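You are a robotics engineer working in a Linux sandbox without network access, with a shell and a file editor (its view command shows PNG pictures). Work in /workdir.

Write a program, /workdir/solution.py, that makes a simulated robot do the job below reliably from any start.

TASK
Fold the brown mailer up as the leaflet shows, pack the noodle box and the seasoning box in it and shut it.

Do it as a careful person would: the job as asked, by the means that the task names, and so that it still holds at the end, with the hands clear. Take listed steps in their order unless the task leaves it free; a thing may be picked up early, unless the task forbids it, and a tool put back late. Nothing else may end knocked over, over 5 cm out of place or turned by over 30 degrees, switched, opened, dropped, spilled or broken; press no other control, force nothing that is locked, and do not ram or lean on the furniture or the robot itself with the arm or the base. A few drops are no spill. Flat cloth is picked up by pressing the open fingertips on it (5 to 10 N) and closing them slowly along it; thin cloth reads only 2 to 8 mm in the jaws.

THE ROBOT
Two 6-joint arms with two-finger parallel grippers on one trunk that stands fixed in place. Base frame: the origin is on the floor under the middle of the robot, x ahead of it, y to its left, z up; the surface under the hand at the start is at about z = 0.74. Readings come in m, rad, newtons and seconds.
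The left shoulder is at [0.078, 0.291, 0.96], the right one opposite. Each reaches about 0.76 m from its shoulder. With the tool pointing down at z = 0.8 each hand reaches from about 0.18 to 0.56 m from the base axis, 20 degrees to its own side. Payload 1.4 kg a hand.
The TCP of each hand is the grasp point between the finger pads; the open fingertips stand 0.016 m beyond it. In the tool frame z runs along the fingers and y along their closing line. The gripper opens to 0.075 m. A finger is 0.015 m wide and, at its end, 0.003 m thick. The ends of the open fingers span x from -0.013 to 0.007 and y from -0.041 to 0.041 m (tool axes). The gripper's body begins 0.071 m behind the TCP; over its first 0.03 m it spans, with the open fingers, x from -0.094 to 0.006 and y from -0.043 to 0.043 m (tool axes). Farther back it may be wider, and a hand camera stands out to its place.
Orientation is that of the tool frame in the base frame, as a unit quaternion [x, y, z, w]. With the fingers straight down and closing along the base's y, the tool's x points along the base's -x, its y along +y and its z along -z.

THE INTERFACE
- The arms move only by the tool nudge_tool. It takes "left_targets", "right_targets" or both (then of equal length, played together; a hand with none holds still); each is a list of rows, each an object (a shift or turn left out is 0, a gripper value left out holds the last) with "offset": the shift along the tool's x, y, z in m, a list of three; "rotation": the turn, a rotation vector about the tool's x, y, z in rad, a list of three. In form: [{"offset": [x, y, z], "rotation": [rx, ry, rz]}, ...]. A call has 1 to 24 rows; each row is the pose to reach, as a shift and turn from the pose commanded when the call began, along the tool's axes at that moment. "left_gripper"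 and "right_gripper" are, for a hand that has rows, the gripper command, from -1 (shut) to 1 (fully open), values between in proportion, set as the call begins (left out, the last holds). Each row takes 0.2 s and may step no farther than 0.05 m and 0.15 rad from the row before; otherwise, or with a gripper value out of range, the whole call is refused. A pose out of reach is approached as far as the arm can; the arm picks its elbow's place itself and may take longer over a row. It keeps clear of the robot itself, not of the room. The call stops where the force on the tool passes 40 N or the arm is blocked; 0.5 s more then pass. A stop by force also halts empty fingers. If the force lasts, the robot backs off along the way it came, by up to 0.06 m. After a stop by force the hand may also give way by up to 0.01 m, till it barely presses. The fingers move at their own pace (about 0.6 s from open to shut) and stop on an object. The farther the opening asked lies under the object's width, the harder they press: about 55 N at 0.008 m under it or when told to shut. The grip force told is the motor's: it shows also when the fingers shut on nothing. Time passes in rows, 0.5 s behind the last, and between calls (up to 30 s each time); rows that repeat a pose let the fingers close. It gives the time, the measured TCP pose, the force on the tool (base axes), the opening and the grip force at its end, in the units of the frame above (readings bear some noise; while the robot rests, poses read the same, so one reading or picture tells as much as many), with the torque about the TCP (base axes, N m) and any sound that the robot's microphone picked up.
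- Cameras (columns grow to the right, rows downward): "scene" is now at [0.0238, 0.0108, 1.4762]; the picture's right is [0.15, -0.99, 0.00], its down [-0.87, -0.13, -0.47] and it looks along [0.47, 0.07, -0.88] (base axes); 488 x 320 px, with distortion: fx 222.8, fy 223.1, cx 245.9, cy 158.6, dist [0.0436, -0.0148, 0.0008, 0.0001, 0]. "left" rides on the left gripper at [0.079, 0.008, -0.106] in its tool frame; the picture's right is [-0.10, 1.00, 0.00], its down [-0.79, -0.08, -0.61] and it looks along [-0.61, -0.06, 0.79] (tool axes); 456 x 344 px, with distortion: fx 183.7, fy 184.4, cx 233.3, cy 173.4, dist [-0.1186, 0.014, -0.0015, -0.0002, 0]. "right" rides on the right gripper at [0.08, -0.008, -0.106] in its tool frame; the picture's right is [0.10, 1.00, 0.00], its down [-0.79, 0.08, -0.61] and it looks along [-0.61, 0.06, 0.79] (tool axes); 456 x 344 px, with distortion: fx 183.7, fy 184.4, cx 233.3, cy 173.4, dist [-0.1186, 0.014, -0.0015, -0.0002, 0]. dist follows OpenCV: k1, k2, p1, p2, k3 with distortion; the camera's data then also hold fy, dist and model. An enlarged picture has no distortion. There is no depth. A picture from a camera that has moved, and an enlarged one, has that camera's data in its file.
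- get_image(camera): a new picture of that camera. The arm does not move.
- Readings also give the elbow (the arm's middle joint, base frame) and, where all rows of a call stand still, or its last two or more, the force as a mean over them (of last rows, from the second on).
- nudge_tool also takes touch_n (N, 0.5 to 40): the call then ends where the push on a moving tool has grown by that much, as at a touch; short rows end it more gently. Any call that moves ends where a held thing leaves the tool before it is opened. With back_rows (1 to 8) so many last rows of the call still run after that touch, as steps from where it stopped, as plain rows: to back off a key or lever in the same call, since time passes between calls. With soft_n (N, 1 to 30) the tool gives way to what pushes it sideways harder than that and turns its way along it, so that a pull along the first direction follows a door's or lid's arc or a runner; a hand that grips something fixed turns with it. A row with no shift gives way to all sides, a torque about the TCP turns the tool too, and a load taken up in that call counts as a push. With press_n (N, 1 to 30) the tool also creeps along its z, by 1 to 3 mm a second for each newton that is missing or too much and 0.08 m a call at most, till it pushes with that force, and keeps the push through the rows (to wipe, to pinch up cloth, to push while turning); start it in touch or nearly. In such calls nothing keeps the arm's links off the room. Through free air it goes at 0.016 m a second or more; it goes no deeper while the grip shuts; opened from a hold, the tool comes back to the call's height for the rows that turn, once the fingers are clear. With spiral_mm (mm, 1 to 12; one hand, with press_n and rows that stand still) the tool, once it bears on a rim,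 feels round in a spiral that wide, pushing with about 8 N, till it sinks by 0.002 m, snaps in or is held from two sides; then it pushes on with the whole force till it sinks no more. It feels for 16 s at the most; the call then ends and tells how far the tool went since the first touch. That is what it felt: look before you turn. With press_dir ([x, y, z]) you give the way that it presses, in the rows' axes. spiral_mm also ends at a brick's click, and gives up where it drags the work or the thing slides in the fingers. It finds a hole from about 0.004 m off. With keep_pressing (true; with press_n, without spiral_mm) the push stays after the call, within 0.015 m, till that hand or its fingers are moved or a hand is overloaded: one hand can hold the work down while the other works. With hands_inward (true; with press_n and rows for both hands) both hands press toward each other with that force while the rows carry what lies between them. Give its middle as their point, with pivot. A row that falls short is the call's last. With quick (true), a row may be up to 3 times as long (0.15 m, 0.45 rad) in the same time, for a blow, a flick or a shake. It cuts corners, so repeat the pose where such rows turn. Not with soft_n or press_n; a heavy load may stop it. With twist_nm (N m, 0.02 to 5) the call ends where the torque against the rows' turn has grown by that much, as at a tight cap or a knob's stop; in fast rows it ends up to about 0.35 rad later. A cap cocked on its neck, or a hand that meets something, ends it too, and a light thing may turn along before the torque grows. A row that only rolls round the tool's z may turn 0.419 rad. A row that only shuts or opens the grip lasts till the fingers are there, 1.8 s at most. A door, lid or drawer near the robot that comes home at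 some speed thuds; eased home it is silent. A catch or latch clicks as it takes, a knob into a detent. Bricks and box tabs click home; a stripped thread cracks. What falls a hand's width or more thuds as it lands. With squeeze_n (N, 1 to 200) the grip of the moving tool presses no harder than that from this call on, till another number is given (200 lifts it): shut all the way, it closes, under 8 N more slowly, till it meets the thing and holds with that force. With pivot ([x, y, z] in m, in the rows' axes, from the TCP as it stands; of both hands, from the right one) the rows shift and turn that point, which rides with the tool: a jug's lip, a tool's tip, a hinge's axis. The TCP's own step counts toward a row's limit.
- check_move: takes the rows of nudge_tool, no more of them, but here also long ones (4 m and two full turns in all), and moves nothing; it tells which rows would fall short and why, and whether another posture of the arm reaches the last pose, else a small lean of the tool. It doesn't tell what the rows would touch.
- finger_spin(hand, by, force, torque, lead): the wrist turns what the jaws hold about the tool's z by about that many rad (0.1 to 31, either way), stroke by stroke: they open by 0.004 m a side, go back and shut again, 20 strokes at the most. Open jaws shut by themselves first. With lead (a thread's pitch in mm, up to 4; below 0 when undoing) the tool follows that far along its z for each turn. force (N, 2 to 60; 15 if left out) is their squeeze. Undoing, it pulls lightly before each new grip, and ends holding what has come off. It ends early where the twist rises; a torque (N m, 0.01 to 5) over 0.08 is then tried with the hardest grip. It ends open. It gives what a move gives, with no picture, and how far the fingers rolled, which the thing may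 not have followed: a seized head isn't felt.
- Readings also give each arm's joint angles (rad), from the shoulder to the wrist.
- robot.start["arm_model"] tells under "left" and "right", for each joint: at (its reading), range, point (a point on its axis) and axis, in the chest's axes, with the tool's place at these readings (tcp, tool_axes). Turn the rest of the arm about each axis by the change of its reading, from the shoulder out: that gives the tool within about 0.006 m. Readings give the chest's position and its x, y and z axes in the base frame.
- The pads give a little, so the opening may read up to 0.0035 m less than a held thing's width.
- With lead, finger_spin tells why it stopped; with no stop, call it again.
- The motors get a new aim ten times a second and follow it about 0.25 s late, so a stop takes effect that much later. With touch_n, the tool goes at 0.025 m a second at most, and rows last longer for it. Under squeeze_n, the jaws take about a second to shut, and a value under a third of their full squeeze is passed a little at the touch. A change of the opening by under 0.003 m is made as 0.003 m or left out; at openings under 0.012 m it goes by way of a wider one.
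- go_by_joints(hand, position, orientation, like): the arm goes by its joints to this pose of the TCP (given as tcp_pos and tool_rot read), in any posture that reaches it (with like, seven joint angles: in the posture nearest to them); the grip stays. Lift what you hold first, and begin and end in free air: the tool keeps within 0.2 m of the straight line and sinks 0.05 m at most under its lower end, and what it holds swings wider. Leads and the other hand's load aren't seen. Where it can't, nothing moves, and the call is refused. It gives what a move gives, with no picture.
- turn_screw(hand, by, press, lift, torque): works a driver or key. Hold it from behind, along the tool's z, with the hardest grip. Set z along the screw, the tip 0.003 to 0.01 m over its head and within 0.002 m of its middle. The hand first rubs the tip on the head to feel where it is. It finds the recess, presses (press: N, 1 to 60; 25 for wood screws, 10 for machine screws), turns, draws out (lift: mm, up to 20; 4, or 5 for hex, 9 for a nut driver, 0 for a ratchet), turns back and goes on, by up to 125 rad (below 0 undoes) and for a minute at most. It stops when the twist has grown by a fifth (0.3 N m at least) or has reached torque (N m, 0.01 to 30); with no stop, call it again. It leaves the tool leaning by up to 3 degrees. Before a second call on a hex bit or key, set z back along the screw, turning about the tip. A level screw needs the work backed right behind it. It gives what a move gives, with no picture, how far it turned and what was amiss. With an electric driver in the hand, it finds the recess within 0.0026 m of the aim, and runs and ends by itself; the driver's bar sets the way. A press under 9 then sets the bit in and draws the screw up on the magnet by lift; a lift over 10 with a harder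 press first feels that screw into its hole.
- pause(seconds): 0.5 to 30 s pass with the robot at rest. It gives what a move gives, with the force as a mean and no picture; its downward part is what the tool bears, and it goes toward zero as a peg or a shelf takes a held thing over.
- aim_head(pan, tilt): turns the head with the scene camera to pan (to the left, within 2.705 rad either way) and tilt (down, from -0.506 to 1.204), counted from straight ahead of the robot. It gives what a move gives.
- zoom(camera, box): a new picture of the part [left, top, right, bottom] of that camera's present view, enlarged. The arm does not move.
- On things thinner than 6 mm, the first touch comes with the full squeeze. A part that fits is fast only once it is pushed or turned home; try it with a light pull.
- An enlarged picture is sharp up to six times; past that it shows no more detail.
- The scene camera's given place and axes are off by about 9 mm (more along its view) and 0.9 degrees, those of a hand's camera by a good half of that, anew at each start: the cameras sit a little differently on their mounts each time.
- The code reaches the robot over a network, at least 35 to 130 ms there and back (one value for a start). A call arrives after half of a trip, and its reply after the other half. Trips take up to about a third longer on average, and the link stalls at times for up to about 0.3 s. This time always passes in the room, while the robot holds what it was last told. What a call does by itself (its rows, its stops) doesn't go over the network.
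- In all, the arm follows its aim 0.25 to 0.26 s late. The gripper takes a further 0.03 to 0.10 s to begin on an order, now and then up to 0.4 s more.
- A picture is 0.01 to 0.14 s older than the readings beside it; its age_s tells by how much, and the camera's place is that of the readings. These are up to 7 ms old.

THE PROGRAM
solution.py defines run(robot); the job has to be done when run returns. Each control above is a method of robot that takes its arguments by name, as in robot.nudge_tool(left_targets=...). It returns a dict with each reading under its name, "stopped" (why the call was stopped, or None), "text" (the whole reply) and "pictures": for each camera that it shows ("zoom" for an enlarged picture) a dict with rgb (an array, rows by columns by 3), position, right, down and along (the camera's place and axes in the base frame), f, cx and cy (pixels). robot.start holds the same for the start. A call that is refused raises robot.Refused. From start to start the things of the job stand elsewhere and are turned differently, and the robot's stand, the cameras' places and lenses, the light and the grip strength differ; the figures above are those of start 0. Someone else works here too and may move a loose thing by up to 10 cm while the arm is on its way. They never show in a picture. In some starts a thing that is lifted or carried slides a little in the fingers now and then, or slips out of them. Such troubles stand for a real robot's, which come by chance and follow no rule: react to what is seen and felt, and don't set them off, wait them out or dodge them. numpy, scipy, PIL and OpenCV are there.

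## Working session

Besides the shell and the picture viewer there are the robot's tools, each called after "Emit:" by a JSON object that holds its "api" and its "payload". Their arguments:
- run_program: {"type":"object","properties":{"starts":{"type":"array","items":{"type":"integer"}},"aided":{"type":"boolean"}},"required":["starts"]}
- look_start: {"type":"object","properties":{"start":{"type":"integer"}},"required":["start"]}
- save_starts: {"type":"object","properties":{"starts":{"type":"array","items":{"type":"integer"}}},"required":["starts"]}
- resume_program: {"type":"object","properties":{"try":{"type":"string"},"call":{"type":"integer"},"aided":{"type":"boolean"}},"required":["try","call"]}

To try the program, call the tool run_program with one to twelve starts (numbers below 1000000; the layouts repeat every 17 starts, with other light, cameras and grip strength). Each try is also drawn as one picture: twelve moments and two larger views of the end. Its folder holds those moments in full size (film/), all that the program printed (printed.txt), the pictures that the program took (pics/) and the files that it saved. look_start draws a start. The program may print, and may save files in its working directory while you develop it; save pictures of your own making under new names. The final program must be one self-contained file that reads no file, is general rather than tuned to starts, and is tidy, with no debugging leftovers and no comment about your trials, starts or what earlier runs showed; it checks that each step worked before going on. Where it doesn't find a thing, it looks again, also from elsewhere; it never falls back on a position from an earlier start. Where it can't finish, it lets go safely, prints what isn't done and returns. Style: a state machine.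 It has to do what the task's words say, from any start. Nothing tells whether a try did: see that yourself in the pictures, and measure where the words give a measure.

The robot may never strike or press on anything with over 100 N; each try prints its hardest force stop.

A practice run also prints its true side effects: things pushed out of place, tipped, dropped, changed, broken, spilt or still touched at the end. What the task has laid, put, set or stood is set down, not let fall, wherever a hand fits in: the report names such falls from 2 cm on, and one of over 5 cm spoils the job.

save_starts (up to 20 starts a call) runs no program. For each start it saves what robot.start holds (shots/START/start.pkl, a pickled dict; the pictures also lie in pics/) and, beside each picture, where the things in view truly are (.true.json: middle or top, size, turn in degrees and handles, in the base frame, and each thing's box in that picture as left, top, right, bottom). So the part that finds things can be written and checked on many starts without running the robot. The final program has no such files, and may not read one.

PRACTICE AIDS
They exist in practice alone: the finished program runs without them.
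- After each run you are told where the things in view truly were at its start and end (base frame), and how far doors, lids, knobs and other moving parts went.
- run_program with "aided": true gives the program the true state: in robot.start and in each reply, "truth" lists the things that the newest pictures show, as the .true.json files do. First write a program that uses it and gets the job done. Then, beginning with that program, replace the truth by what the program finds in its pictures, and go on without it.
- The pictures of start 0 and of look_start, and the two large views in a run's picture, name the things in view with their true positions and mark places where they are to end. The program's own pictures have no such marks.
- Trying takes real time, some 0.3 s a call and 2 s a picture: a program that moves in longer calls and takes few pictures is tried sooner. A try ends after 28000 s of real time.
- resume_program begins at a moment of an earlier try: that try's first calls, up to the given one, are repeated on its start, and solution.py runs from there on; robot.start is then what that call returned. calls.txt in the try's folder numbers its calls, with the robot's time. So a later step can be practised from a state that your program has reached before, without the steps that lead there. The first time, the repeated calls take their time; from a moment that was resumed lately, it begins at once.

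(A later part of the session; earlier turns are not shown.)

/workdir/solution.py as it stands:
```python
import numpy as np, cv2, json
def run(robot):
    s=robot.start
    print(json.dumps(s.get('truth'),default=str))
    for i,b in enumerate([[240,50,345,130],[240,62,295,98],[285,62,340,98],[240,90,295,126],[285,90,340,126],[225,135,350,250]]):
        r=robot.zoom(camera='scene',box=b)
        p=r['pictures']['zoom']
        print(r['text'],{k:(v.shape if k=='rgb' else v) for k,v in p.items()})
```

View /tmp/m1.png

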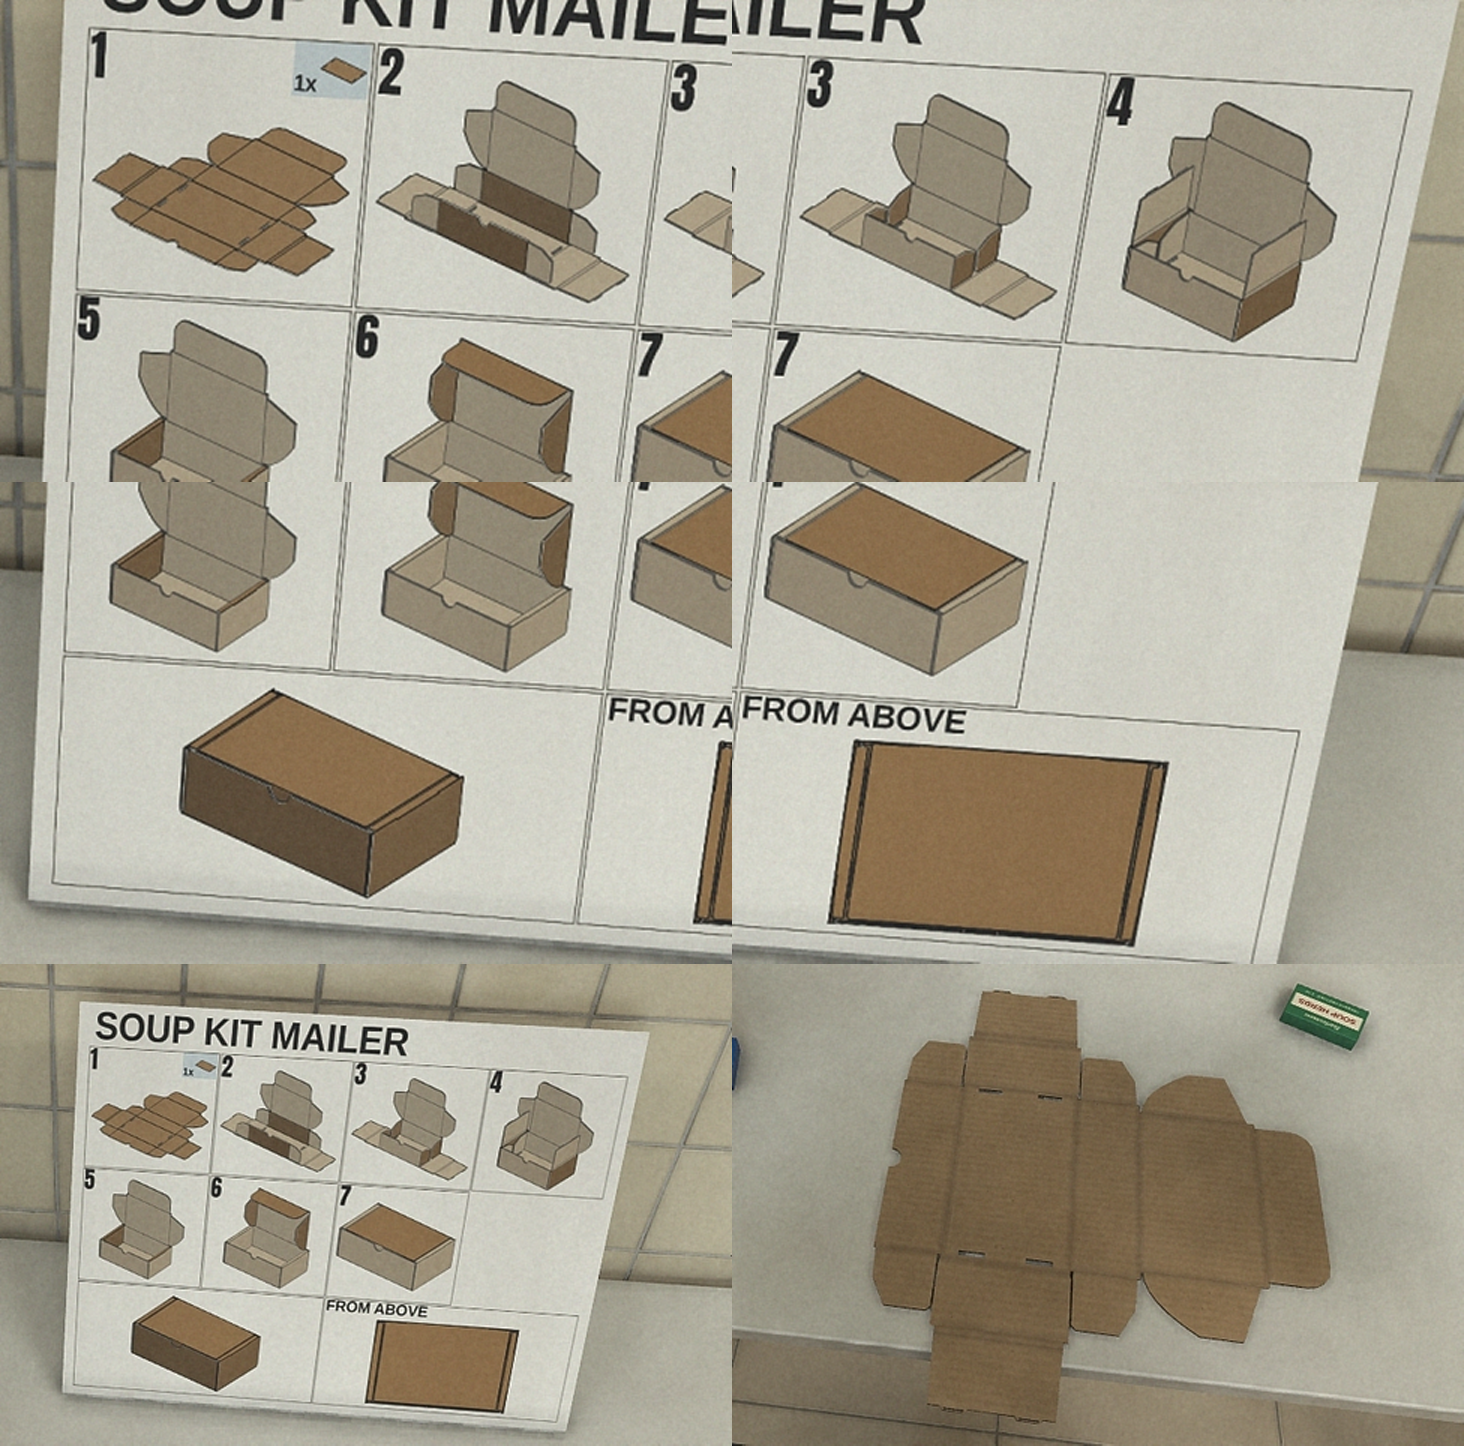

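View /workdir/runs/002_start8/film.png

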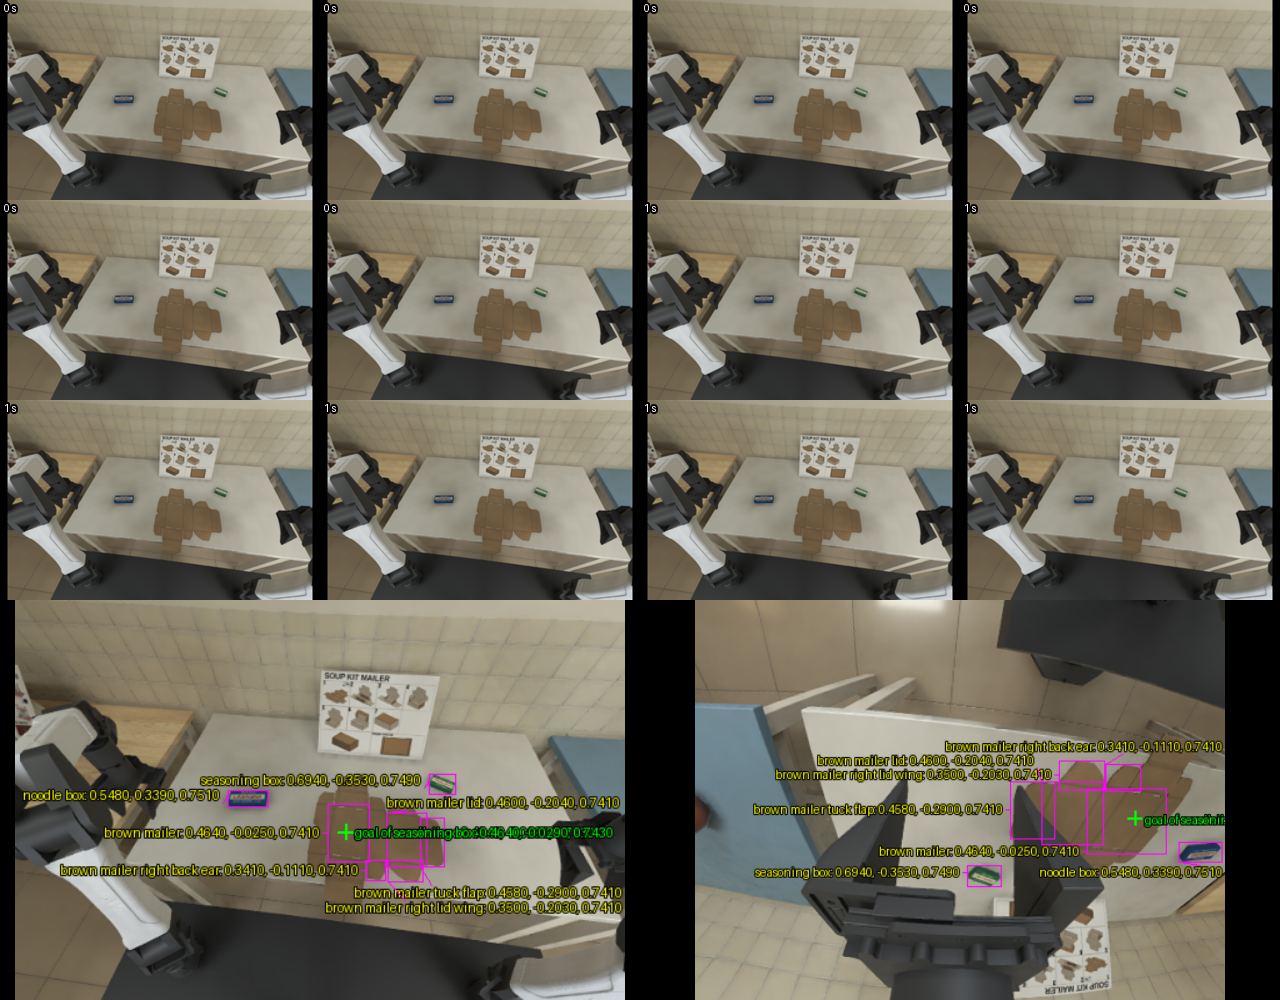

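```bash
cd /workdir; mkdir -p dev; cat > /tmp/a.py <<'E'
import json,pickle,glob,numpy as np,collections
np.set_printoptions(precision=1,suppress=True,linewidth=200)
D=collections.defaultdict(lambda:collections.defaultdict(list))
for i in range(17):
    T={}
    for f in glob.glob(f'shots/{i}/pics/*.true.json'):
        for t in json.load(open(f))['things']: T[t['name']]=t
    m=T['brown mailer'];a=np.radians(m['yaw']);R=np.array([[np.cos(a),-np.sin(a),0],[np.sin(a),np.cos(a),0],[0,0,1]]);c=np.array(m['centre'])
    for n,t in T.items():
        if 'moves' in t:
            for k in('centre','pivot'): D[n][k].append(R.T@(np.array(t[k])-c)*1000)
            D[n]['axis'].append(R.T@np.array(t['axis']))
            if 'handles' in t: D[n]['h'].append(R.T@(np.array(t['handles'][0])-c)*1000)
    s=pickle.load(open(f'shots/{i}/start.pkl','rb'))
    print(i,s['left_tcp_pos'],s['left_tool_rot'],s['right_tcp_pos'],s['right_tool_rot'],s['chest position'],s['chest axes'][0],s['head pan, tilt'],s['pictures']['scene']['f'],s['pictures']['left']['f'],s['pictures']['scene']['rgb'].shape,s['pictures']['left']['rgb'].shape)
for n in sorted(D): print(n,len(D[n]['pivot']),{k:np.mean(v,0) for k,v in D[n].items()})
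E
python3 /tmp/a.py
```

```text
0 [0.2882, 0.1682, 1.023] [0.004, 1.0, -0.004, 0.001] [0.314, -0.1177, 1.0013] [-0.004, 1.0, 0.002, 0.004] [0.0001, -0.0, 0.96] [1.0, -0.0002, 0.0] [0.154, 1.079] 222.8 183.7 (320, 488, 3) (344, 456, 3)
1 [0.2354, 0.2528, 0.8194] [0.296, 0.908, 0.295, 0.025] [0.3386, -0.2695, 0.9524] [-0.004, 1.0, 0.004, 0.002] [0.0, -0.0001, 0.9601] [1.0, -0.0002, 0.0] [0.03, 0.894] 185.5 183.7 (320, 488, 3) (344, 456, 3)
2 [0.2822, 0.5718, 0.9476] [-0.005, 1.0, 0.003, 0.002] [0.285, -0.4205, 1.0008] [0.006, 1.0, -0.002, -0.005] [-0.0002, -0.0002, 0.96] [1.0, -0.0002, 0.0] [0.602, 1.108] 183.3 183.7 (320, 488, 3) (344, 456, 3)
3 [0.2665, 0.0577, 0.9888] [0.005, 1.0, -0.006, -0.001] [0.3442, -0.1946, 0.9529] [-0.003, 1.0, 0.004, 0.003] [0.0, -0.0002, 0.9599] [1.0, -0.0002, 0.0] [0.07, 1.011] 192.7 183.7 (320, 488, 3) (344, 456, 3)
4 [0.3211, 0.2334, 0.9855] [0.004, 1.0, 0.004, 0.004] [0.273, -0.01, 0.9532] [-0.004, 1.0, 0.004, -0.001] [0.0, 0.0001, 0.96] [1.0, -0.0002, 0.0] [0.08, 0.99] 234.7 183.7 (320, 488, 3) (344, 456, 3)
5 [0.2854, 0.2759, 0.9811] [0.004, 1.0, 0.003, 0.003] [0.2714, 0.0369, 0.9534] [-0.004, 1.0, 0.002, 0.003] [0.0001, 0.0, 0.9602] [1.0, -0.0002, 0.0] [0.548, 1.082] 208.2 183.7 (320, 488, 3) (344, 456, 3)
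6 [0.2997, 0.1475, 1.0098] [0.005, 1.0, -0.005, 0.002] [0.3211, -0.0974, 0.9528] [-0.005, 1.0, 0.0, 0.004] [0.0, 0.0, 0.96] [1.0, -0.0002, 0.0] [0.099, 1.075] 213.5 183.7 (320, 488, 3) (344, 456, 3)
7 [0.1718, 0.5374, 0.9731] [-0.004, 1.0, 0.002, -0.001] [0.2734, 0.0112, 0.9532] [-0.004, 1.0, 0.003, 0.002] [0.0, -0.0001, 0.9599] [1.0, -0.0002, 0.0] [0.035, 1.201] 197.3 183.7 (320, 488, 3) (344, 456, 3)
8 [0.3355, 0.5153, 0.9519] [-0.005, 1.0, 0.005, 0.001] [0.2533, -0.4674, 0.9991] [0.005, 1.0, -0.002, -0.005] [0.0, 0.0, 0.9601] [1.0, -0.0002, 0.0] [0.091, 0.925] 208.4 183.7 (320, 488, 3) (344, 456, 3)
9 [0.2411, 0.4845, 0.9881] [-0.004, 1.0, 0.005, -0.001] [0.3122, -0.1186, 0.9737] [-0.005, 1.0, 0.005, 0.002] [0.0, -0.0001, 0.96] [1.0, -0.0002, 0.0] [0.094, 1.068] 189.1 183.7 (320, 488, 3) (344, 456, 3)
10 [0.361, 0.2318, 0.9529] [0.005, 1.0, -0.005, 0.004] [0.3239, -0.0809, 0.9532] [-0.004, 1.0, 0.004, 0.001] [-0.0, 0.0, 0.9601] [1.0, 0.0, 0.0] [0.171, 1.065] 210.0 183.7 (320, 488, 3) (344, 456, 3)
11 [0.2664, 0.0612, 0.998] [0.004, 1.0, -0.005, 0.002] [0.2915, -0.1641, 0.9933] [-0.004, 1.0, 0.004, 0.002] [-0.0001, 0.0001, 0.9601] [1.0, -0.0002, 0.0] [-0.058, 1.159] 190.1 183.7 (320, 488, 3) (344, 456, 3)
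12 [0.1759, 0.5342, 1.0056] [-0.004, 1.0, 0.003, 0.001] [0.2724, 0.0308, 0.9533] [-0.004, 1.0, 0.003, 0.002] [0.0, 0.0001, 0.9601] [1.0, -0.0002, 0.0] [0.337, 1.0] 250.2 183.7 (320, 488, 3) (344, 456, 3)
13 [0.2652, 0.0675, 0.9958] [0.005, 1.0, -0.003, 0.002] [0.3358, -0.2082, 0.9853] [-0.005, 1.0, 0.004, 0.002] [-0.0, 0.0003, 0.9601] [1.0, -0.0002, 0.0] [0.005, 1.079] 251.3 183.7 (320, 488, 3) (344, 456, 3)
14 [0.2001, 0.6237, 0.9518] [-0.004, 1.0, 0.005, -0.001] [0.3112, -0.3563, 0.9494] [0.006, 1.0, -0.003, -0.004] [-0.0001, 0.0, 0.9601] [1.0, -0.0002, 0.0] [0.41, 0.908] 215.7 183.7 (320, 488, 3) (344, 456, 3)
15 [0.3363, 0.2106, 0.9523] [0.003, 1.0, 0.003, 0.003] [0.302, -0.1386, 0.9989] [-0.005, 1.0, 0.001, -0.003] [-0.0, 0.0, 0.96] [1.0, -0.0002, 0.0] [0.113, 1.072] 216.0 183.7 (320, 488, 3) (344, 456, 3)
16 [0.3756, 0.4473, 0.9508] [-0.006, 1.0, 0.004, 0.003] [0.2616, -0.5866, 0.9531] [0.005, 1.0, -0.003, 0.002] [0.0, -0.0001, 0.9599] [1.0, -0.0002, 0.0] [-0.147, 1.19] 182.3 183.7 (320, 488, 3) (344, 456, 3)
brown mailer back wall 13 {'centre': array([ 0.2, 90.9,  0. ]), 'pivot': array([ 0.2, 59. ,  0. ]), 'axis': array([ 1., -0.,  0.])}
brown mailer front wall 13 {'centre': array([  0., -90.,   0.]), 'pivot': array([  0.2, -59. ,   0. ]), 'axis': array([-1.,  0.,  0.])}
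brown mailer left back ear 11 {'centre': array([-120.8,   89.5,    0. ]), 'pivot': array([-94.6,  91.6,   0. ]), 'axis': array([0., 1., 0.]), 'h': array([-141.6,   85.5,    0. ])}
brown mailer left front ear 10 {'centre': array([-121.2,  -88.8,    0. ]), 'pivot': array([-95.2, -90.9,   0. ]), 'axis': array([0., 1., 0.]), 'h': array([-141.9,  -84.8,    0. ])}
brown mailer left inner wall 10 {'centre': array([-199.2,    0.6,    0. ]), 'pivot': array([-168.1,    0.6,    0. ]), 'axis': array([0., 1., 0.]), 'h': array([-222.6,    0.7,    0. ])}
brown mailer left lid wing 10 {'centre': array([-109.7,  180.4,    0. ]), 'pivot': array([-86.3, 178.2,   0. ]), 'axis': array([0., 1., 0.]), 'h': array([-132.3,  192.7,    0. ])}
brown mailer left outer wall 11 {'centre': array([-130. ,    0.4,    0. ]), 'pivot': array([-98.2,   0.1,   0. ]), 'axis': array([0., 1., 0.])}
brown mailer left wall top 11 {'centre': array([-164.9,    0.4,    0. ]), 'pivot': array([-161.2,    0.5,    0. ]), 'axis': array([0., 1., 0.])}
brown mailer lid 10 {'centre': array([  0.8, 179.5,   0. ]), 'pivot': array([  0.5, 122.1,   0. ]), 'axis': array([ 1., -0.,  0.])}
brown mailer right back ear 11 {'centre': array([121.5,  89. ,   0. ]), 'pivot': array([95.3, 91.1,  0. ]), 'axis': array([-0., -1.,  0.]), 'h': array([142.3,  85.1,   0. ])}
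brown mailer right front ear 13 {'centre': array([121.2, -89.2,   0. ]), 'pivot': array([ 94.9, -91.3,   0. ]), 'axis': array([-0., -1.,  0.]), 'h': array([142. , -85.2,   0. ])}
brown mailer right inner wall 10 {'centre': array([199.3,  -0. ,   0. ]), 'pivot': array([168.3,   0.1,   0. ]), 'axis': array([-0., -1.,  0.]), 'h': array([222.5,  -0.2,   0. ])}
brown mailer right lid wing 8 {'centre': array([110.8, 180. ,   0. ]), 'pivot': array([ 87.4, 177.8,   0. ]), 'axis': array([-0., -1.,  0.]), 'h': array([133.5, 192.1,   0. ])}
brown mailer right outer wall 13 {'centre': array([130.1,  -0.1,   0. ]), 'pivot': array([98.3, -0. ,  0. ]), 'axis': array([-0., -1.,  0.])}
brown mailer right wall top 13 {'centre': array([165. ,  -0.3,   0. ]), 'pivot': array([161.6,  -0.1,   0. ]), 'axis': array([-0., -1.,  0.])}
brown mailer tuck flap 6 {'centre': array([  0.4, 265. ,   0. ]), 'pivot': array([  0.2, 236.7,   0. ]), 'axis': array([ 1., -0.,  0.]), 'h': array([  0.3, 284.9,   0. ])}
```

```bash
cd /workdir; python3 -c "import matplotlib" ; python3 -c "import numba"; which gcc g++ cc; python3 --version
cat > dev/lib0.py <<'E'
import numpy as np, cv2, json, time, pickle
from scipy.spatial.transform import Rotation as Rot
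np.set_printoptions(precision=4,suppress=True,linewidth=200)
def V(*a): return np.array(a,float)
def unit(v): v=np.asarray(v,float); return v/np.linalg.norm(v)
def rv(v): return Rot.from_rotvec(v).as_matrix()
def logR(R): return Rot.from_matrix(R).as_rotvec()
def frame(z,x):
    z=unit(z); x=np.asarray(x,float); x=unit(x-z*(x@z)); return np.column_stack([x,np.cross(z,x),z])
class Bot:
    def __init__(s,robot):
        s.r=robot; s.last=robot.start
        s.cmd={h:s.pose(h) for h in('left','right')}
    def pose(s,h): return np.array(s.last[h+'_tcp_pos']),Rot.from_quat(s.last[h+'_tool_rot']).as_matrix()
    def go(s,h,p,R=None,step=0.04,ang=0.13,hold=0,grip=None,**kw):
        p0,R0=s.cmd[h]; R=R0 if R is None else R; p=np.asarray(p,float)
        w=logR(R0.T@R); n=max(1,int(np.ceil(max(np.linalg.norm(p-p0)/step,np.linalg.norm(w)/ang))))
        P=[(p0+(p-p0)*k/n,R0@rv(w*k/n)) for k in range(1,n+1)]; P+=[P[-1]]*hold
        while P:
            Q,P=P[:24],P[24:]; p0,R0=s.cmd[h]
            rows=[dict(offset=(R0.T@(a-p0)).tolist(),rotation=logR(R0.T@b).tolist()) for a,b in Q]
            a={h+'_targets':rows}
            if grip is not None: a[h+'_gripper']=grip
            s.last=s.r.nudge_tool(**a,**kw); s.cmd[h]=Q[-1]
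            if s.last['stopped']: print('STOP',s.last['stopped']); break
        return s.last
E
cat > dev/e1.py <<'E'
def run(robot):
    b=Bot(robot)
    t=time.time()
    R=frame([0,0,-1],[-1,0,0])
    r=b.go('right',[0.3,-0.3,0.95],R)
    print(r['text']); print(r.keys(), r['pictures'].keys(), time.time()-t)
    r=robot.check_move(right_targets=[dict(offset=[-0.5,0,0])]); print(r['text'], r.keys())
    r=robot.aim_head(pan=0,tilt=1.1); print(r['text'],r['pictures'].keys())
    def shot(h):
        t=time.time()
        p=robot.get_image(camera='scene')['pictures']['scene']
        c,R=b.pose(h); d=c-0.06*R[:,2]-p['position']
        u=p['cx']+p['f']*(d@p['right'])/(d@p['along']);v=p['cy']+p['f']*(d@p['down'])/(d@p['along'])
        z=robot.zoom(camera='scene',box=[int(u-75),int(v-50),int(u+75),int(v+50)])
        print(time.time()-t, c, b.cmd[h][0], logR(b.cmd[h][1].T@R))
    los=unit(V(0.35,0,0.95)-V(0.03,0.01,1.48))
    for z,x,g in [([0,1,0],los*-1,1),([0,1,0],los*-1,-1),([0,1,0],np.cross(los,[0,1,0]),1),([0,1,0],np.cross(los,[0,1,0]),-1)]:
        r=b.go('right',[0.35,0.05,0.95],frame(z,x),grip=g,hold=4); print(r['right_joint angles'])
        shot('right')
        robot.get_image(camera='right')
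E
cat dev/lib0.py dev/e1.py > solution.py
```

```text
Python 3.13.15Traceback (most recent call last):
  File "<string>", line 1, in <module>
    import matplotlib
ModuleNotFoundError: No module named 'matplotlib'
Traceback (most recent call last):
  File "<string>", line 1, in <module>
    import numba
ModuleNotFoundError: No module named 'numba'
which: no gcc in (/usr/local/sbin:/usr/local/bin:/usr/sbin:/usr/bin:/sbin:/bin)
which: no g++ in (/usr/local/sbin:/usr/local/bin:/usr/sbin:/usr/bin:/sbin:/bin)
which: no cc in (/usr/local/sbin:/usr/local/bin:/usr/sbin:/usr/bin:/sbin:/bin)
```

Emit:
{"api": "run_program", "payload": {"starts": [8], "aided": true}}

```text
start 8: the program ran to its end; ended at 13 s after 19 calls; force stops 0; side effects: none; picture: runs/003_start8/film.png
truly, at the start (base frame, m): brown mailer middle [0.464, -0.025, 0.741], turned 179.0 degrees; noodle box middle [0.548, 0.339, 0.751], turned -83.0 degrees; brown mailer inside top [0.464, -0.029, 0.743], turned 179.0 degrees; seasoning box middle [0.694, -0.353, 0.749], turned 65.0 degrees; brown mailer tuck flap middle [0.458, -0.29, 0.741], turned to -0.0 degrees (shut 90.0, open 0.0); brown mailer right lid wing middle [0.35, -0.203, 0.741], turned to 0.0 degrees (shut 90.0, open 0.0); brown mailer lid middle [0.46, -0.204, 0.741], turned to -0.0 degrees (shut 90.0, open 0.0); brown mailer right back ear middle [0.341, -0.111, 0.741], turned to 0.0 degrees (shut 90.0, open 0.0)
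truly, at the end (base frame, m): brown mailer middle [0.464, -0.025, 0.741], turned 179.0 degrees; noodle box middle [0.548, 0.339, 0.751], turned -83.0 degrees; brown mailer inside top [0.464, -0.029, 0.743], turned 179.0 degrees; seasoning box middle [0.694, -0.353, 0.749], turned 65.0 degrees; brown mailer right outer wall middle [0.334, -0.022, 0.741], turned to -0.0 degrees (shut 90.0, open 0.0); brown mailer right front ear middle [0.345, 0.067, 0.741], turned to -0.0 degrees (shut 90.0, open 0.0); brown mailer right wall top middle [0.299, -0.021, 0.741], turned to -0.0 degrees (shut 90.0, open 0.0); brown mailer right inner wall middle [0.265, -0.021, 0.741], turned to -0.0 degrees (shut 90.0, open 0.0); brown mailer right back ear middle [0.341, -0.111, 0.741], turned to 0.0 degrees (shut 90.0, open 0.0); brown mailer front wall middle [0.466, 0.065, 0.741], turned to 0.0 degrees (shut 90.0, open 0.0); brown mailer back wall middle [0.462, -0.116, 0.741], turned to -0.0 degrees (shut 90.0, open 0.0); brown mailer right lid wing middle [0.35, -0.203, 0.741], turned to 0.0 degrees (shut 90.0, open 0.0); brown mailer lid middle [0.46, -0.204, 0.741], turned to -0.0 degrees (shut 90.0, open 0.0); brown mailer left front ear middle [0.587, 0.061, 0.741], turned to -0.0 degrees (shut 90.0, open 0.0); brown mailer left outer wall middle [0.594, -0.028, 0.741], turned to -0.0 degrees (shut 90.0, open 0.0); brown mailer left back ear middle [0.583, -0.117, 0.741], turned to 0.0 degrees (shut 90.0, open 0.0)
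truly, parts that move: brown mailer tuck flap turns from 90 (shut) to 0 (open) degrees: -0 at the start, -0 to -0 on the way, -0 at the end; brown mailer right lid wing turns from 90 (shut) to 0 (open) degrees: 0 at the start, 0 to 0 on the way, 0 at the end; brown mailer lid turns from 90 (shut) to 0 (open) degrees: -0 at the start, -0 to -0 on the way, -0 at the end; brown mailer right back ear turns from 90 (shut) to 0 (open) degrees: 0 at the start, 0 to 0 on the way, 0 at the end; brown mailer back wall turns from 90 (shut) to 0 (open) degrees: -0 at the start, -0 to -0 on the way, -0 at the end; brown mailer right wall top turns from 90 (shut) to 0 (open) degrees: -0 at the start, -0 to -0 on the way, -0 at the end; brown mailer right outer wall turns from 90 (shut) to 0 (open) degrees: -0 at the start, -0 to -0 on the way, -0 at the end; brown mailer right inner wall turns from 90 (shut) to 0 (open) degrees: -0 at the start, -0 to -0 on the way, -0 at the end
1.0, 0.0, -0.005]
right_contact_force: [-2.7, 0.8, -2.4]
right_moment: [-0.08, 0.03, 0.02]
right_gripper_width: 0.075
right_gripper_force: 0.0
right_joint angles: [0.002, 0.056, 0.0, 1.876, 1.22, 1.573, -0.026]
right_elbow: [0.0952, -0.3, 1.2239]
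right joints allow a turn about the tool's z of: [2.094, -2.094]
chest position: [0.0, 0.0, 0.9601]
chest axes: [[1.0, 0.0, 0.0], [0.0, 1.0, 0.0], [0.0, 0.0, 1.0]]
head pan, tilt: [0.091, 0.925]
dict_keys(['stopped', 'text', 'time_s', 'left_tcp_pos', 'left_tool_rot', 'left_contact_force', 'left_moment', 'left_gripper_width', 'left_gripper_force', 'left_joint angles', 'left_elbow', 'right_tcp_pos', 'right_tool_rot', 'right_contact_force', 'right_moment', 'right_gripper_width', 'right_gripper_force', 'right_joint angles', 'right_elbow', "right joints allow a turn about the tool's z of", 'chest position', 'chest axes', 'head pan, tilt', 'truth', 'pictures']) dict_keys([]) 1.133080005645752
right hand would fall short: row 1 (row 1: joint 4 at its end (1 is at the shoulder); short by 0.321 m and 0.0 rad; no clear posture reaches the last pose from here) dict_keys(['stopped', 'text', 'right hand would fall short', 'truth', 'pictures'])
time_s: 2.9
left_tcp_pos: [0.3355, 0.5153, 0.952]
left_tool_rot: [-0.005, 1.0, 0.005, 0.001]
left_contact_force: [-0.7, -0.6, -0.4]
left_moment: [0.0, 0.01, -0.01]
left_gripper_width: 0.075
left_gripper_force: 0.1
left_joint angles: [-0.59, 0.436, 0.0, 1.401, 1.295, 1.578, -0.579]
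left_elbow: [0.169, 0.373, 1.1994]
right_tcp_pos: [0.3005, -0.2991, 0.9531]
right_tool_rot: [-0.004, 1.0, -0.001, -0.002]
right_contact_force: [-0.3, -1.0, 1.3]
right_moment: [0.0, 0.05, 0.04]
right_gripper_width: 0.075
right_gripper_force: 0.0
right_joint angles: [0.005, 0.056, 0.0, 1.876, 1.213, 1.573, -0.003]
right_elbow: [0.0952, -0.3, 1.2239]
chest position: [0.0, 0.0, 0.9601]
chest axes: [[1.0, 0.0, 0.0], [0.0, 1.0, 0.0], [0.0, 0.0, 1.0]]
head pan, tilt: [-0.002, 1.1] dict_keys([])
[0.412, 0.518, 0.0, 2.272, -0.675, 0.377, 2.007]
2.337315559387207 [0.3451 0.0089 0.9447] [0.35 0.05 0.95] [ 0.1763 -0.1141 -0.0847]
[0.412, 0.524, 0.0, 2.276, -0.73, 0.374, 2.044]
1.9063115119934082 [0.3466 0.0095 0.9487] [0.35 0.05 0.95] [ 0.1636 -0.1021 -0.0899]
[0.407, 0.515, 0.0, 2.267, -0.66, 0.367, 2.044]
1.5967152118682861 [0.3472 0.0078 0.9477] [0.35 0.05 0.95] [ 0.0517 -0.2271 -1.6068]
[0.407, 0.515, 0.0, 2.274, -0.679, 0.365, 2.058]
1.7842755317687988 [0.3461 0.0077 0.9482] [0.35 0.05 0.95] [ 0.0528 -0.2249 -1.6025]
```

```bash
cd /workdir; cat > dev/mont.py <<'E'
import cv2,glob,numpy as np,sys,os
# usage: mont.py out cols scale files...
out,cols,sc=sys.argv[1],int(sys.argv[2]),float(sys.argv[3])
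ims=[]
for f in sys.argv[4:]:
    im=cv2.imread(f); im=cv2.resize(im,None,fx=sc,fy=sc,interpolation=cv2.INTER_AREA if sc<1 else cv2.INTER_CUBIC)
    cv2.putText(im,os.path.basename(f)[:-4],(3,14),0,0.45,(0,255,255),1); ims.append(im)
H=max(i.shape[0] for i in ims);W=max(i.shape[1] for i in ims)
ims=[cv2.copyMakeBorder(i,0,H-i.shape[0],0,W-i.shape[1],0) for i in ims]
while len(ims)%cols: ims.append(ims[0]*0)
cv2.imwrite(out,np.vstack([np.hstack(ims[i:i+cols]) for i in range(0,len(ims),cols)]))
E
ls runs/003_start8/pics/*.png; python3 dev/mont.py /tmp/m1.png 2 1.3 $(ls runs/003_start8/pics/*zoom.png | head -2) $(ls runs/003_start8/pics/*right.png | sed -n 2,3p)
```

```text
runs/003_start8/pics/000_left.png
runs/003_start8/pics/000_right.png
runs/003_start8/pics/000_scene.png
runs/003_start8/pics/006_scene.png
runs/003_start8/pics/007_zoom.png
runs/003_start8/pics/008_right.png
runs/003_start8/pics/010_scene.png
runs/003_start8/pics/011_zoom.png
runs/003_start8/pics/012_right.png
runs/003_start8/pics/014_scene.png
runs/003_start8/pics/015_zoom.png
runs/003_start8/pics/016_right.png
runs/003_start8/pics/018_scene.png
runs/003_start8/pics/019_zoom.png
runs/003_start8/pics/020_right.png
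```

View /tmp/m1.png

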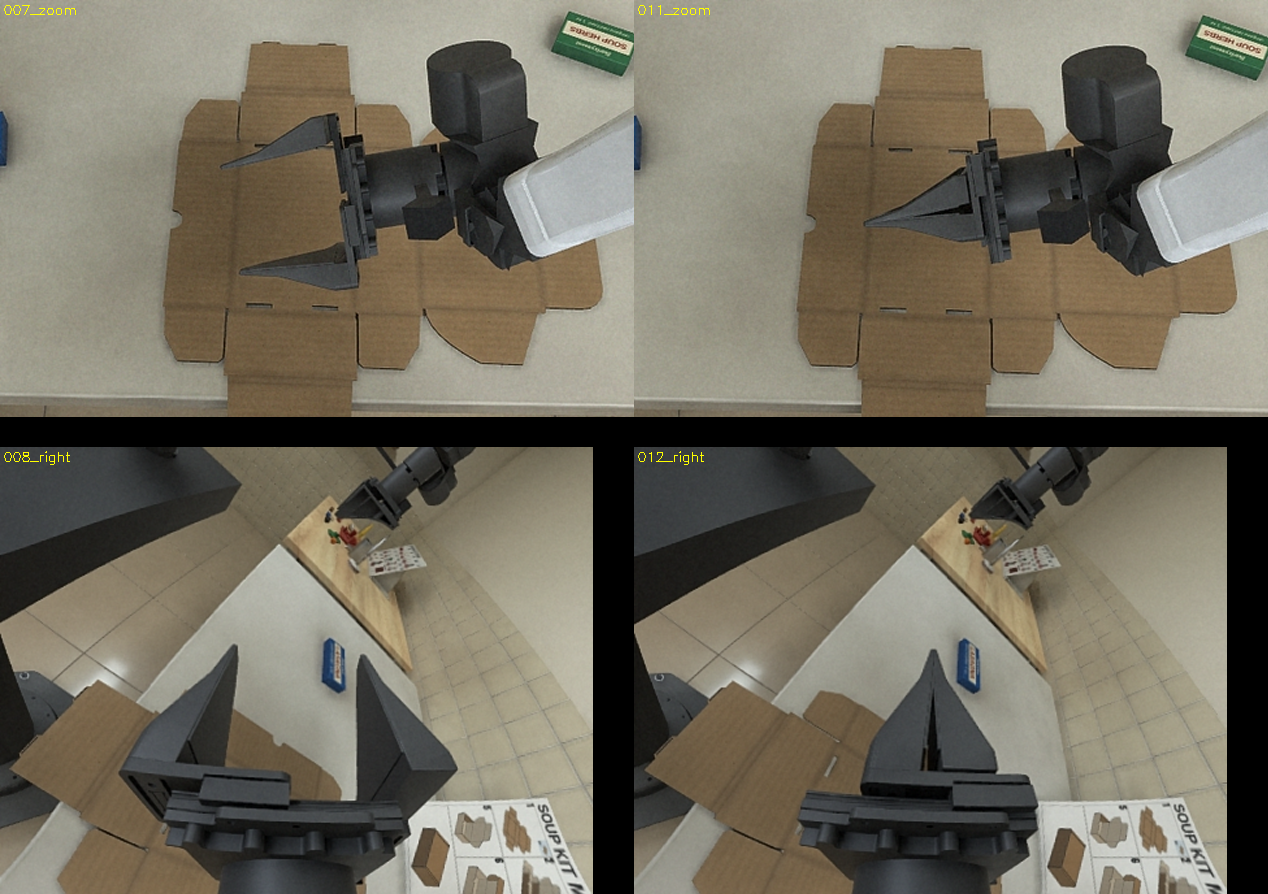

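```bash
cd /workdir; cat > /tmp/a.py <<'E'
import pickle,numpy as np
from scipy.spatial.transform import Rotation as Rot
np.set_printoptions(precision=4,suppress=True,linewidth=200)
def zero(m,q):
    R=np.eye(3);t=np.zeros(3);P=[];A=[]
    for i in range(7):
        if i==2: continue
        a=np.array(m['axis'][i]);p=np.array(m['point'][i]);a/=np.linalg.norm(a)
        P.append(R@p+t);A.append(R@a)
        Q=Rot.from_rotvec(a*(q[i]-m['at'][i])).as_matrix()
        t=R@(p-Q@p)+t;R=R@Q
    return np.array(P),np.array(A),R@np.array(m['tcp'])+t,R@np.array(m['tool_axes']).T
for h in('left','right'):
    Z=[zero(pickle.load(open(f'shots/{i}/start.pkl','rb'))['arm_model'][h],[0,0,0,np.pi/2,np.pi/2,np.pi/2,0]) for i in range(17)]
    print(h)
    for k in range(4): print(np.mean([z[k] for z in Z],0), np.std([z[k] for z in Z],0).max())
E
python3 /tmp/a.py
```

```text
left
[[ 0.06    0.3    -0.0409]
 [ 0.08    0.3    -0.    ]
 [ 0.08    0.3     0.264 ]
 [ 0.325   0.3     0.324 ]
 [ 0.3645  0.3     0.25  ]
 [ 0.325   0.3     0.2147]] 4.553818571436311e-05
[[ 0.  0. -1.]
 [-0.  1.  0.]
 [-0.  1. -0.]
 [-0.  1. -0.]
 [ 1.  0.  0.]
 [-0.  0.  1.]] 0.00010794443122858082
[0.281  0.3    0.0837] 4.441800688416832e-05
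[[-1.  0.  0.]
 [ 0.  1. -0.]
 [-0. -0. -1.]] 0.00010912031320482453
right
[[ 0.06   -0.3    -0.0409]
 [ 0.08   -0.3     0.    ]
 [ 0.08   -0.3     0.264 ]
 [ 0.325  -0.3     0.324 ]
 [ 0.3645 -0.3     0.25  ]
 [ 0.325  -0.3     0.2147]] 4.52752491805786e-05
[[ 0.  0.  1.]
 [-0.  1.  0.]
 [-0.  1. -0.]
 [-0.  1. -0.]
 [-1. -0.  0.]
 [-0. -0. -1.]] 0.0001264811564972588
[ 0.281  -0.3     0.0837] 4.286598441231351e-05
[[-1. -0. -0.]
 [-0.  1. -0.]
 [ 0. -0. -1.]] 0.00012597361908389164
```

```bash
cd /workdir; cat > dev/kin.py <<'E'
SIDE={'left':1.,'right':-1.}
QLO=V(-2.58,-1.535,0.035,-1.535,0.035,-2.059);QHI=V(3.01,2.059,3.054,1.535,3.106,2.059)
FLIP=np.diag([-1.,1,-1]); WR=V(0.044,0,0.1663); L1=0.264; L2=np.hypot(0.245,0.06); A2=np.arctan2(0.06,0.245)
def rx(a): c,s=np.cos(a),np.sin(a); return np.array([[1,0,0],[0,c,-s],[0,s,c]])
def ry(a): c,s=np.cos(a),np.sin(a); return np.array([[c,0,s],[0,1,0],[-s,0,c]])
def rz(a): c,s=np.cos(a),np.sin(a); return np.array([[c,-s,0],[s,c,0],[0,0,1]])
def fk(h,q,links=False):
    s=SIDE[h]; R1=rz(-s*q[0]); b=V(0.06,0.3*s,0.96)+R1@V(0.02,0,0)
    e=b+R1@ry(q[1])@V(0,0,L1); f=e+R1@ry(q[1]+q[2]-np.pi/2)@V(0.245,0,0.06)
    R4=R1@ry(q[1]+q[2]+q[3]-np.pi); w=f+R4@V(0,0,-0.074)
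    R=R4@rx(s*(q[4]-np.pi/2))@rz(s*q[5])@FLIP
    return (w+R@WR,R,[b,e,f,w,R4]) if links else (w+R@WR,R)
def ik(h,p,R):
    """returns q, margin (rad; <0 infeasible)"""
    s=SIDE[h]; w=p-R@WR-V(0.06,0.3*s,0.96); az=np.arctan2(w[1],w[0])
    M=rz(-az)@R@FLIP
    b=np.arcsin(np.clip(-M[1,2],-1,1)); a=np.arctan2(M[0,2],M[2,2]); c=np.arctan2(M[1,0],M[1,1])
    x=np.hypot(w[0],w[1])-0.02+0.074*np.sin(a); z=w[2]+0.074*np.cos(a); d=np.hypot(x,z)
    ce=(d*d-L1*L1-L2*L2)/(2*L1*L2); el=np.arccos(np.clip(ce,-1,1))
    q2=np.arctan2(x,z)-np.arctan2(L2*np.sin(el),L1+L2*np.cos(el)); q3=el+A2
    q=V(-s*az,q2,q3,(a+np.pi-q2-q3+np.pi)%(2*np.pi)-np.pi,s*b+np.pi/2,s*c)
    m=min((q-QLO).min(),(QHI-q).min(),(L1+L2-d)*10)
    return q,m
def joints(r,h): q=r[h+'_joint angles']; return V(q[0],q[1],*q[3:])
E
cat > /tmp/a.py <<'E'
exec(open('dev/lib0.py').read());exec(open('dev/kin.py').read())
for i in (0,1):
  s=pickle.load(open(f'shots/{i}/start.pkl','rb'))
  for h in SIDE:
    q=joints(s,h);p,R=fk(h,q);print(p-s[h+'_tcp_pos'],logR(R.T@Rot.from_quat(s[h+'_tool_rot']).as_matrix()),ik(h,p,R)[0]-q)
print(fk('right',V(0.412, 0.518, 2.272, -0.675, 0.377, 2.007))[0])
cam=V(0.03,0.01,1.48)
for p in (V(0.5,0.0,1.0),V(0.55,-0.05,1.0),V(0.5,-0.1,1.05)):
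  los=unit(p-cam)
  z=unit(np.cross(np.cross(los,[0.7,0.7,0]),los))
  for x in (los,-los,np.cross(los,z),-np.cross(los,z)): print(p,ik('right',p,frame(z,x)))
E
python3 /tmp/a.py
```

```text
[0.0001 0.0004 0.    ] [-0.001  0.001 -0.001] [-0. -0. -0.  0.  0.  0.]
[-0.0003  0.0001 -0.0003] [-0.0024 -0.0012  0.003 ] [ 0.  0. -0.  0.  0.  0.]
[-0.0001  0.0003  0.0001] [ 0.0008 -0.0002 -0.0015] [-0.  0.  0. -0.  0. -0.]
[-0.0002  0.0003 -0.0002] [-0.0009 -0.001   0.001 ] [ 0. -0.  0. -0.  0.  0.]
[0.345  0.0093 0.9451]
[0.5 0.  1. ] (array([ 0.4525,  0.7373,  2.1734, -1.833 ,  0.9883, -0.3923]), np.float64(-0.29796356258961065))
[0.5 0.  1. ] (array([ 0.3875,  1.0594,  1.8345, -1.8382,  0.9314,  2.7876]), np.float64(-0.728629537072238))
[0.5 0.  1. ] (array([ 0.5031,  0.9654,  2.0492, -1.9221,  1.0331, -1.9909]), np.float64(-0.3871276794024048))
[0.5 0.  1. ] (array([ 0.3377,  0.8516,  1.9572, -1.7725,  0.8883,  1.2485]), np.float64(-0.23745199346587453))
[ 0.55 -0.05  1.  ] (array([ 0.2861,  0.7722,  2.0423, -1.7434,  0.8137, -0.4069]), np.float64(-0.20835639469150524))
[ 0.55 -0.05  1.  ] (array([ 0.2316,  1.096 ,  1.667 , -1.7184,  0.7662,  2.7723]), np.float64(-0.7132780122398845))
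[ 0.55 -0.05  1.  ] (array([ 0.326 ,  0.9898,  1.9291, -1.8306,  0.8489, -2.0032]), np.float64(-0.29561604526930196))
[ 0.55 -0.05  1.  ] (array([ 0.1931,  0.8972,  1.782 , -1.6557,  0.7331,  1.2304]), np.float64(-0.120716295484393))
[ 0.5  -0.1   1.05] (array([ 0.2005,  0.3949,  2.3504, -1.6076,  0.7464, -0.4766]), np.float64(-0.0725739014819271))
[ 0.5  -0.1   1.05] (array([ 0.1318,  0.7468,  2.0753, -1.7187,  0.6845,  2.7105]), np.float64(-0.6515332775334768))
[ 0.5  -0.1   1.05] (array([ 0.237 ,  0.6422,  2.3085, -1.7971,  0.7797, -2.0693]), np.float64(-0.26213969026438133))
[ 0.5  -0.1   1.05] (array([ 0.0966,  0.5376,  2.1172, -1.5719,  0.6533,  1.1658]), np.float64(-0.03694858286565639))
```

```bash
cd /workdir; cat >> dev/lib0.py <<'E'
def project(pic,P):
    d=np.atleast_2d(P)-pic['position']; z=d@pic['along']; x=d@pic['right']/z; y=d@pic['down']/z
    if 'dist' in pic:
        k1,k2,p1,p2,k3=pic['dist']; r=x*x+y*y; g=1+r*(k1+r*(k2+r*k3))
        x,y=x*g+2*p1*x*y+p2*(r+2*x*x),y*g+p1*(r+2*y*y)+2*p2*x*y
    return np.column_stack([pic['cx']+pic['f']*x,pic['cy']+pic.get('fy',pic['f'])*y])
E
cat > dev/e1.py <<'E'
def run(robot):
    b=Bot(robot); out=[]
    r=robot.aim_head(pan=0,tilt=1.0)
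    sc=robot.get_image(camera='scene')['pictures']['scene']
    def shot(h):
        c,R=b.pose(h); u,v=project(sc,c-0.07*R[:,2]-0.02*R[:,0])[0]
        z=robot.zoom(camera='scene',box=[int(u-60),int(v-40),int(u+60),int(v+40)])
        out.append((z['pictures']['zoom'],b.pose(h),b.last['right_gripper_width']))
    p=V(0.55,-0.1,0.92); los=unit(p-sc['position'])
    z=unit(np.cross(np.cross(los,[0.55,0.83,0]),los))
    b.go('right',[0.45,-0.3,0.95],frame([0.5,0.2,-0.7],[-1,0,0]))
    for x,g in [(los,1),(los,-1),(np.cross(los,z),-1),(-np.cross(los,z),-1),(-np.cross(los,z),1)]:
        print(ik('right',p,frame(z,x)))
        if ik('right',p,frame(z,x))[1]<-0.1: continue
        r=b.go('right',p,frame(z,x),grip=g,hold=4); print(joints(r,'right'))
        shot('right')
    pickle.dump(out,open('out.pkl','wb'))
E
cat > /tmp/a.py <<'E'
exec(open('dev/lib0.py').read());exec(open('dev/kin.py').read())
for p in (V(0.55,-0.1,0.92),V(0.6,-0.1,0.9),V(0.45,0.1,0.9),V(0.65,-0.2,0.95),V(0.4,0.2,0.95)):
  los=unit(p-V(0.0355,0.007,1.488));z=unit(np.cross(np.cross(los,[0.55,0.83,0]),los))
  best=[]
  for a in np.radians(np.arange(0,180,5)):
    z=unit(np.cross(np.cross(los,[np.cos(a),np.sin(a),0]),los))
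    best.append((np.degrees(a).round(),[round(float(ik('right',p,frame(z,x))[1]),2) for x in (los,np.cross(los,z),-np.cross(los,z))]))
  print(p,max(best,key=lambda b:min(b[1][0],max(b[1][1:]))))
E
python3 /tmp/a.py
```

```text
[ 0.55 -0.1   0.92] (np.float64(75.0), [0.25, -0.18, 0.26])
[ 0.6 -0.1  0.9] (np.float64(75.0), [0.28, -0.17, 0.25])
[0.45 0.1  0.9 ] (np.float64(100.0), [0.3, -0.08, 0.26])
[ 0.65 -0.2   0.95] (np.float64(60.0), [0.25, -0.11, 0.27])
[0.4  0.2  0.95] (np.float64(105.0), [0.3, 0.09, 0.33])
```

```bash
cd /workdir; sed -i 's/\[0.55,0.83,0\]/[0.26,0.966,0]/' dev/e1.py; cat dev/lib0.py dev/kin.py dev/e1.py > solution.py
```

```text
(no output)
```

Emit:
{"api": "run_program", "payload": {"starts": [8]}}

```text
start 8: the program ran to its end; ended at 17 s after 11 calls; force stops 0; side effects: none; picture: runs/004_start8/film.png
truly, at the start (base frame, m): brown mailer middle [0.464, -0.025, 0.741], turned 179.0 degrees; noodle box middle [0.548, 0.339, 0.751], turned -83.0 degrees; brown mailer inside top [0.464, -0.029, 0.743], turned 179.0 degrees; seasoning box middle [0.694, -0.353, 0.749], turned 65.0 degrees; brown mailer tuck flap middle [0.458, -0.29, 0.741], turned to -0.0 degrees (shut 90.0, open 0.0); brown mailer right lid wing middle [0.35, -0.203, 0.741], turned to 0.0 degrees (shut 90.0, open 0.0); brown mailer lid middle [0.46, -0.204, 0.741], turned to -0.0 degrees (shut 90.0, open 0.0); brown mailer right back ear middle [0.341, -0.111, 0.741], turned to 0.0 degrees (shut 90.0, open 0.0)
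truly, at the end (base frame, m): brown mailer middle [0.464, -0.025, 0.741], turned 179.0 degrees; noodle box middle [0.548, 0.339, 0.751], turned -83.0 degrees; brown mailer inside top [0.464, -0.029, 0.743], turned 179.0 degrees; seasoning box middle [0.694, -0.353, 0.749], turned 65.0 degrees; brown mailer left back ear middle [0.583, -0.117, 0.741], turned to 0.0 degrees (shut 90.0, open 0.0); brown mailer left outer wall middle [0.594, -0.028, 0.741], turned to -0.0 degrees (shut 90.0, open 0.0); brown mailer left wall top middle [0.629, -0.029, 0.741], turned to 0.0 degrees (shut 90.0, open 0.0); brown mailer back wall middle [0.462, -0.116, 0.741], turned to -0.0 degrees (shut 90.0, open 0.0); brown mailer left lid wing middle [0.57, -0.208, 0.741], turned to 0.0 degrees (shut 90.0, open 0.0); brown mailer left inner wall middle [0.663, -0.029, 0.741], turned to 0.0 degrees (shut 90.0, open 0.0); brown mailer lid middle [0.46, -0.204, 0.741], turned to -0.0 degrees (shut 90.0, open 0.0); brown mailer left front ear middle [0.587, 0.061, 0.741], turned to -0.0 degrees (shut 90.0, open 0.0); brown mailer front wall middle [0.466, 0.065, 0.741], turned to 0.0 degrees (shut 90.0, open 0.0); brown mailer right back ear middle [0.341, -0.111, 0.741], turned to 0.0 degrees (shut 90.0, open 0.0); brown mailer tuck flap middle [0.458, -0.29, 0.741], turned to -0.0 degrees (shut 90.0, open 0.0); brown mailer right lid wing middle [0.35, -0.203, 0.741], turned to 0.0 degrees (shut 90.0, open 0.0)
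truly, parts that move: brown mailer tuck flap turns from 90 (shut) to 0 (open) degrees: -0 at the start, -0 to -0 on the way, -0 at the end; brown mailer right lid wing turns from 90 (shut) to 0 (open) degrees: 0 at the start, 0 to 0 on the way, 0 at the end; brown mailer lid turns from 90 (shut) to 0 (open) degrees: -0 at the start, -0 to -0 on the way, -0 at the end; brown mailer right back ear turns from 90 (shut) to 0 (open) degrees: 0 at the start, 0 to 0 on the way, 0 at the end; brown mailer left lid wing turns from 90 (shut) to 0 (open) degrees: 0 at the start, 0 to 0 on the way, 0 at the end; brown mailer back wall turns from 90 (shut) to 0 (open) degrees: -0 at the start, -0 to -0 on the way, -0 at the end; brown mailer left back ear turns from 90 (shut) to 0 (open) degrees: 0 at the start, 0 to 0 on the way, 0 at the end; brown mailer right outer wall turns from 90 (shut) to 0 (open) degrees: -0 at the start, -0 to -0 on the way, -0 at the end
(array([ 0.1034,  0.7925,  1.9846, -1.3168,  0.3342, -0.6498]), np.float64(0.21815110424338502))
[ 0.101  0.791  1.979 -1.293  0.342 -0.649]
(array([ 0.1034,  0.7925,  1.9846, -1.3168,  0.3342, -0.6498]), np.float64(0.21815110424338502))
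[ 0.101  0.794  1.979 -1.304  0.339 -0.649]
(array([ 0.1099,  0.9963,  1.94  , -1.4741,  0.3406, -2.2227]), np.float64(-0.1637228504212178))
(array([ 0.0616,  0.9448,  1.6601, -1.1599,  0.2927,  0.937 ]), np.float64(0.2576871062700933))
[ 0.065  0.942  1.658 -1.161  0.3    0.922]
(array([ 0.0616,  0.9448,  1.6601, -1.1599,  0.2927,  0.937 ]), np.float64(0.2576871062700933))
[ 0.065  0.941  1.658 -1.161  0.3    0.922]
```

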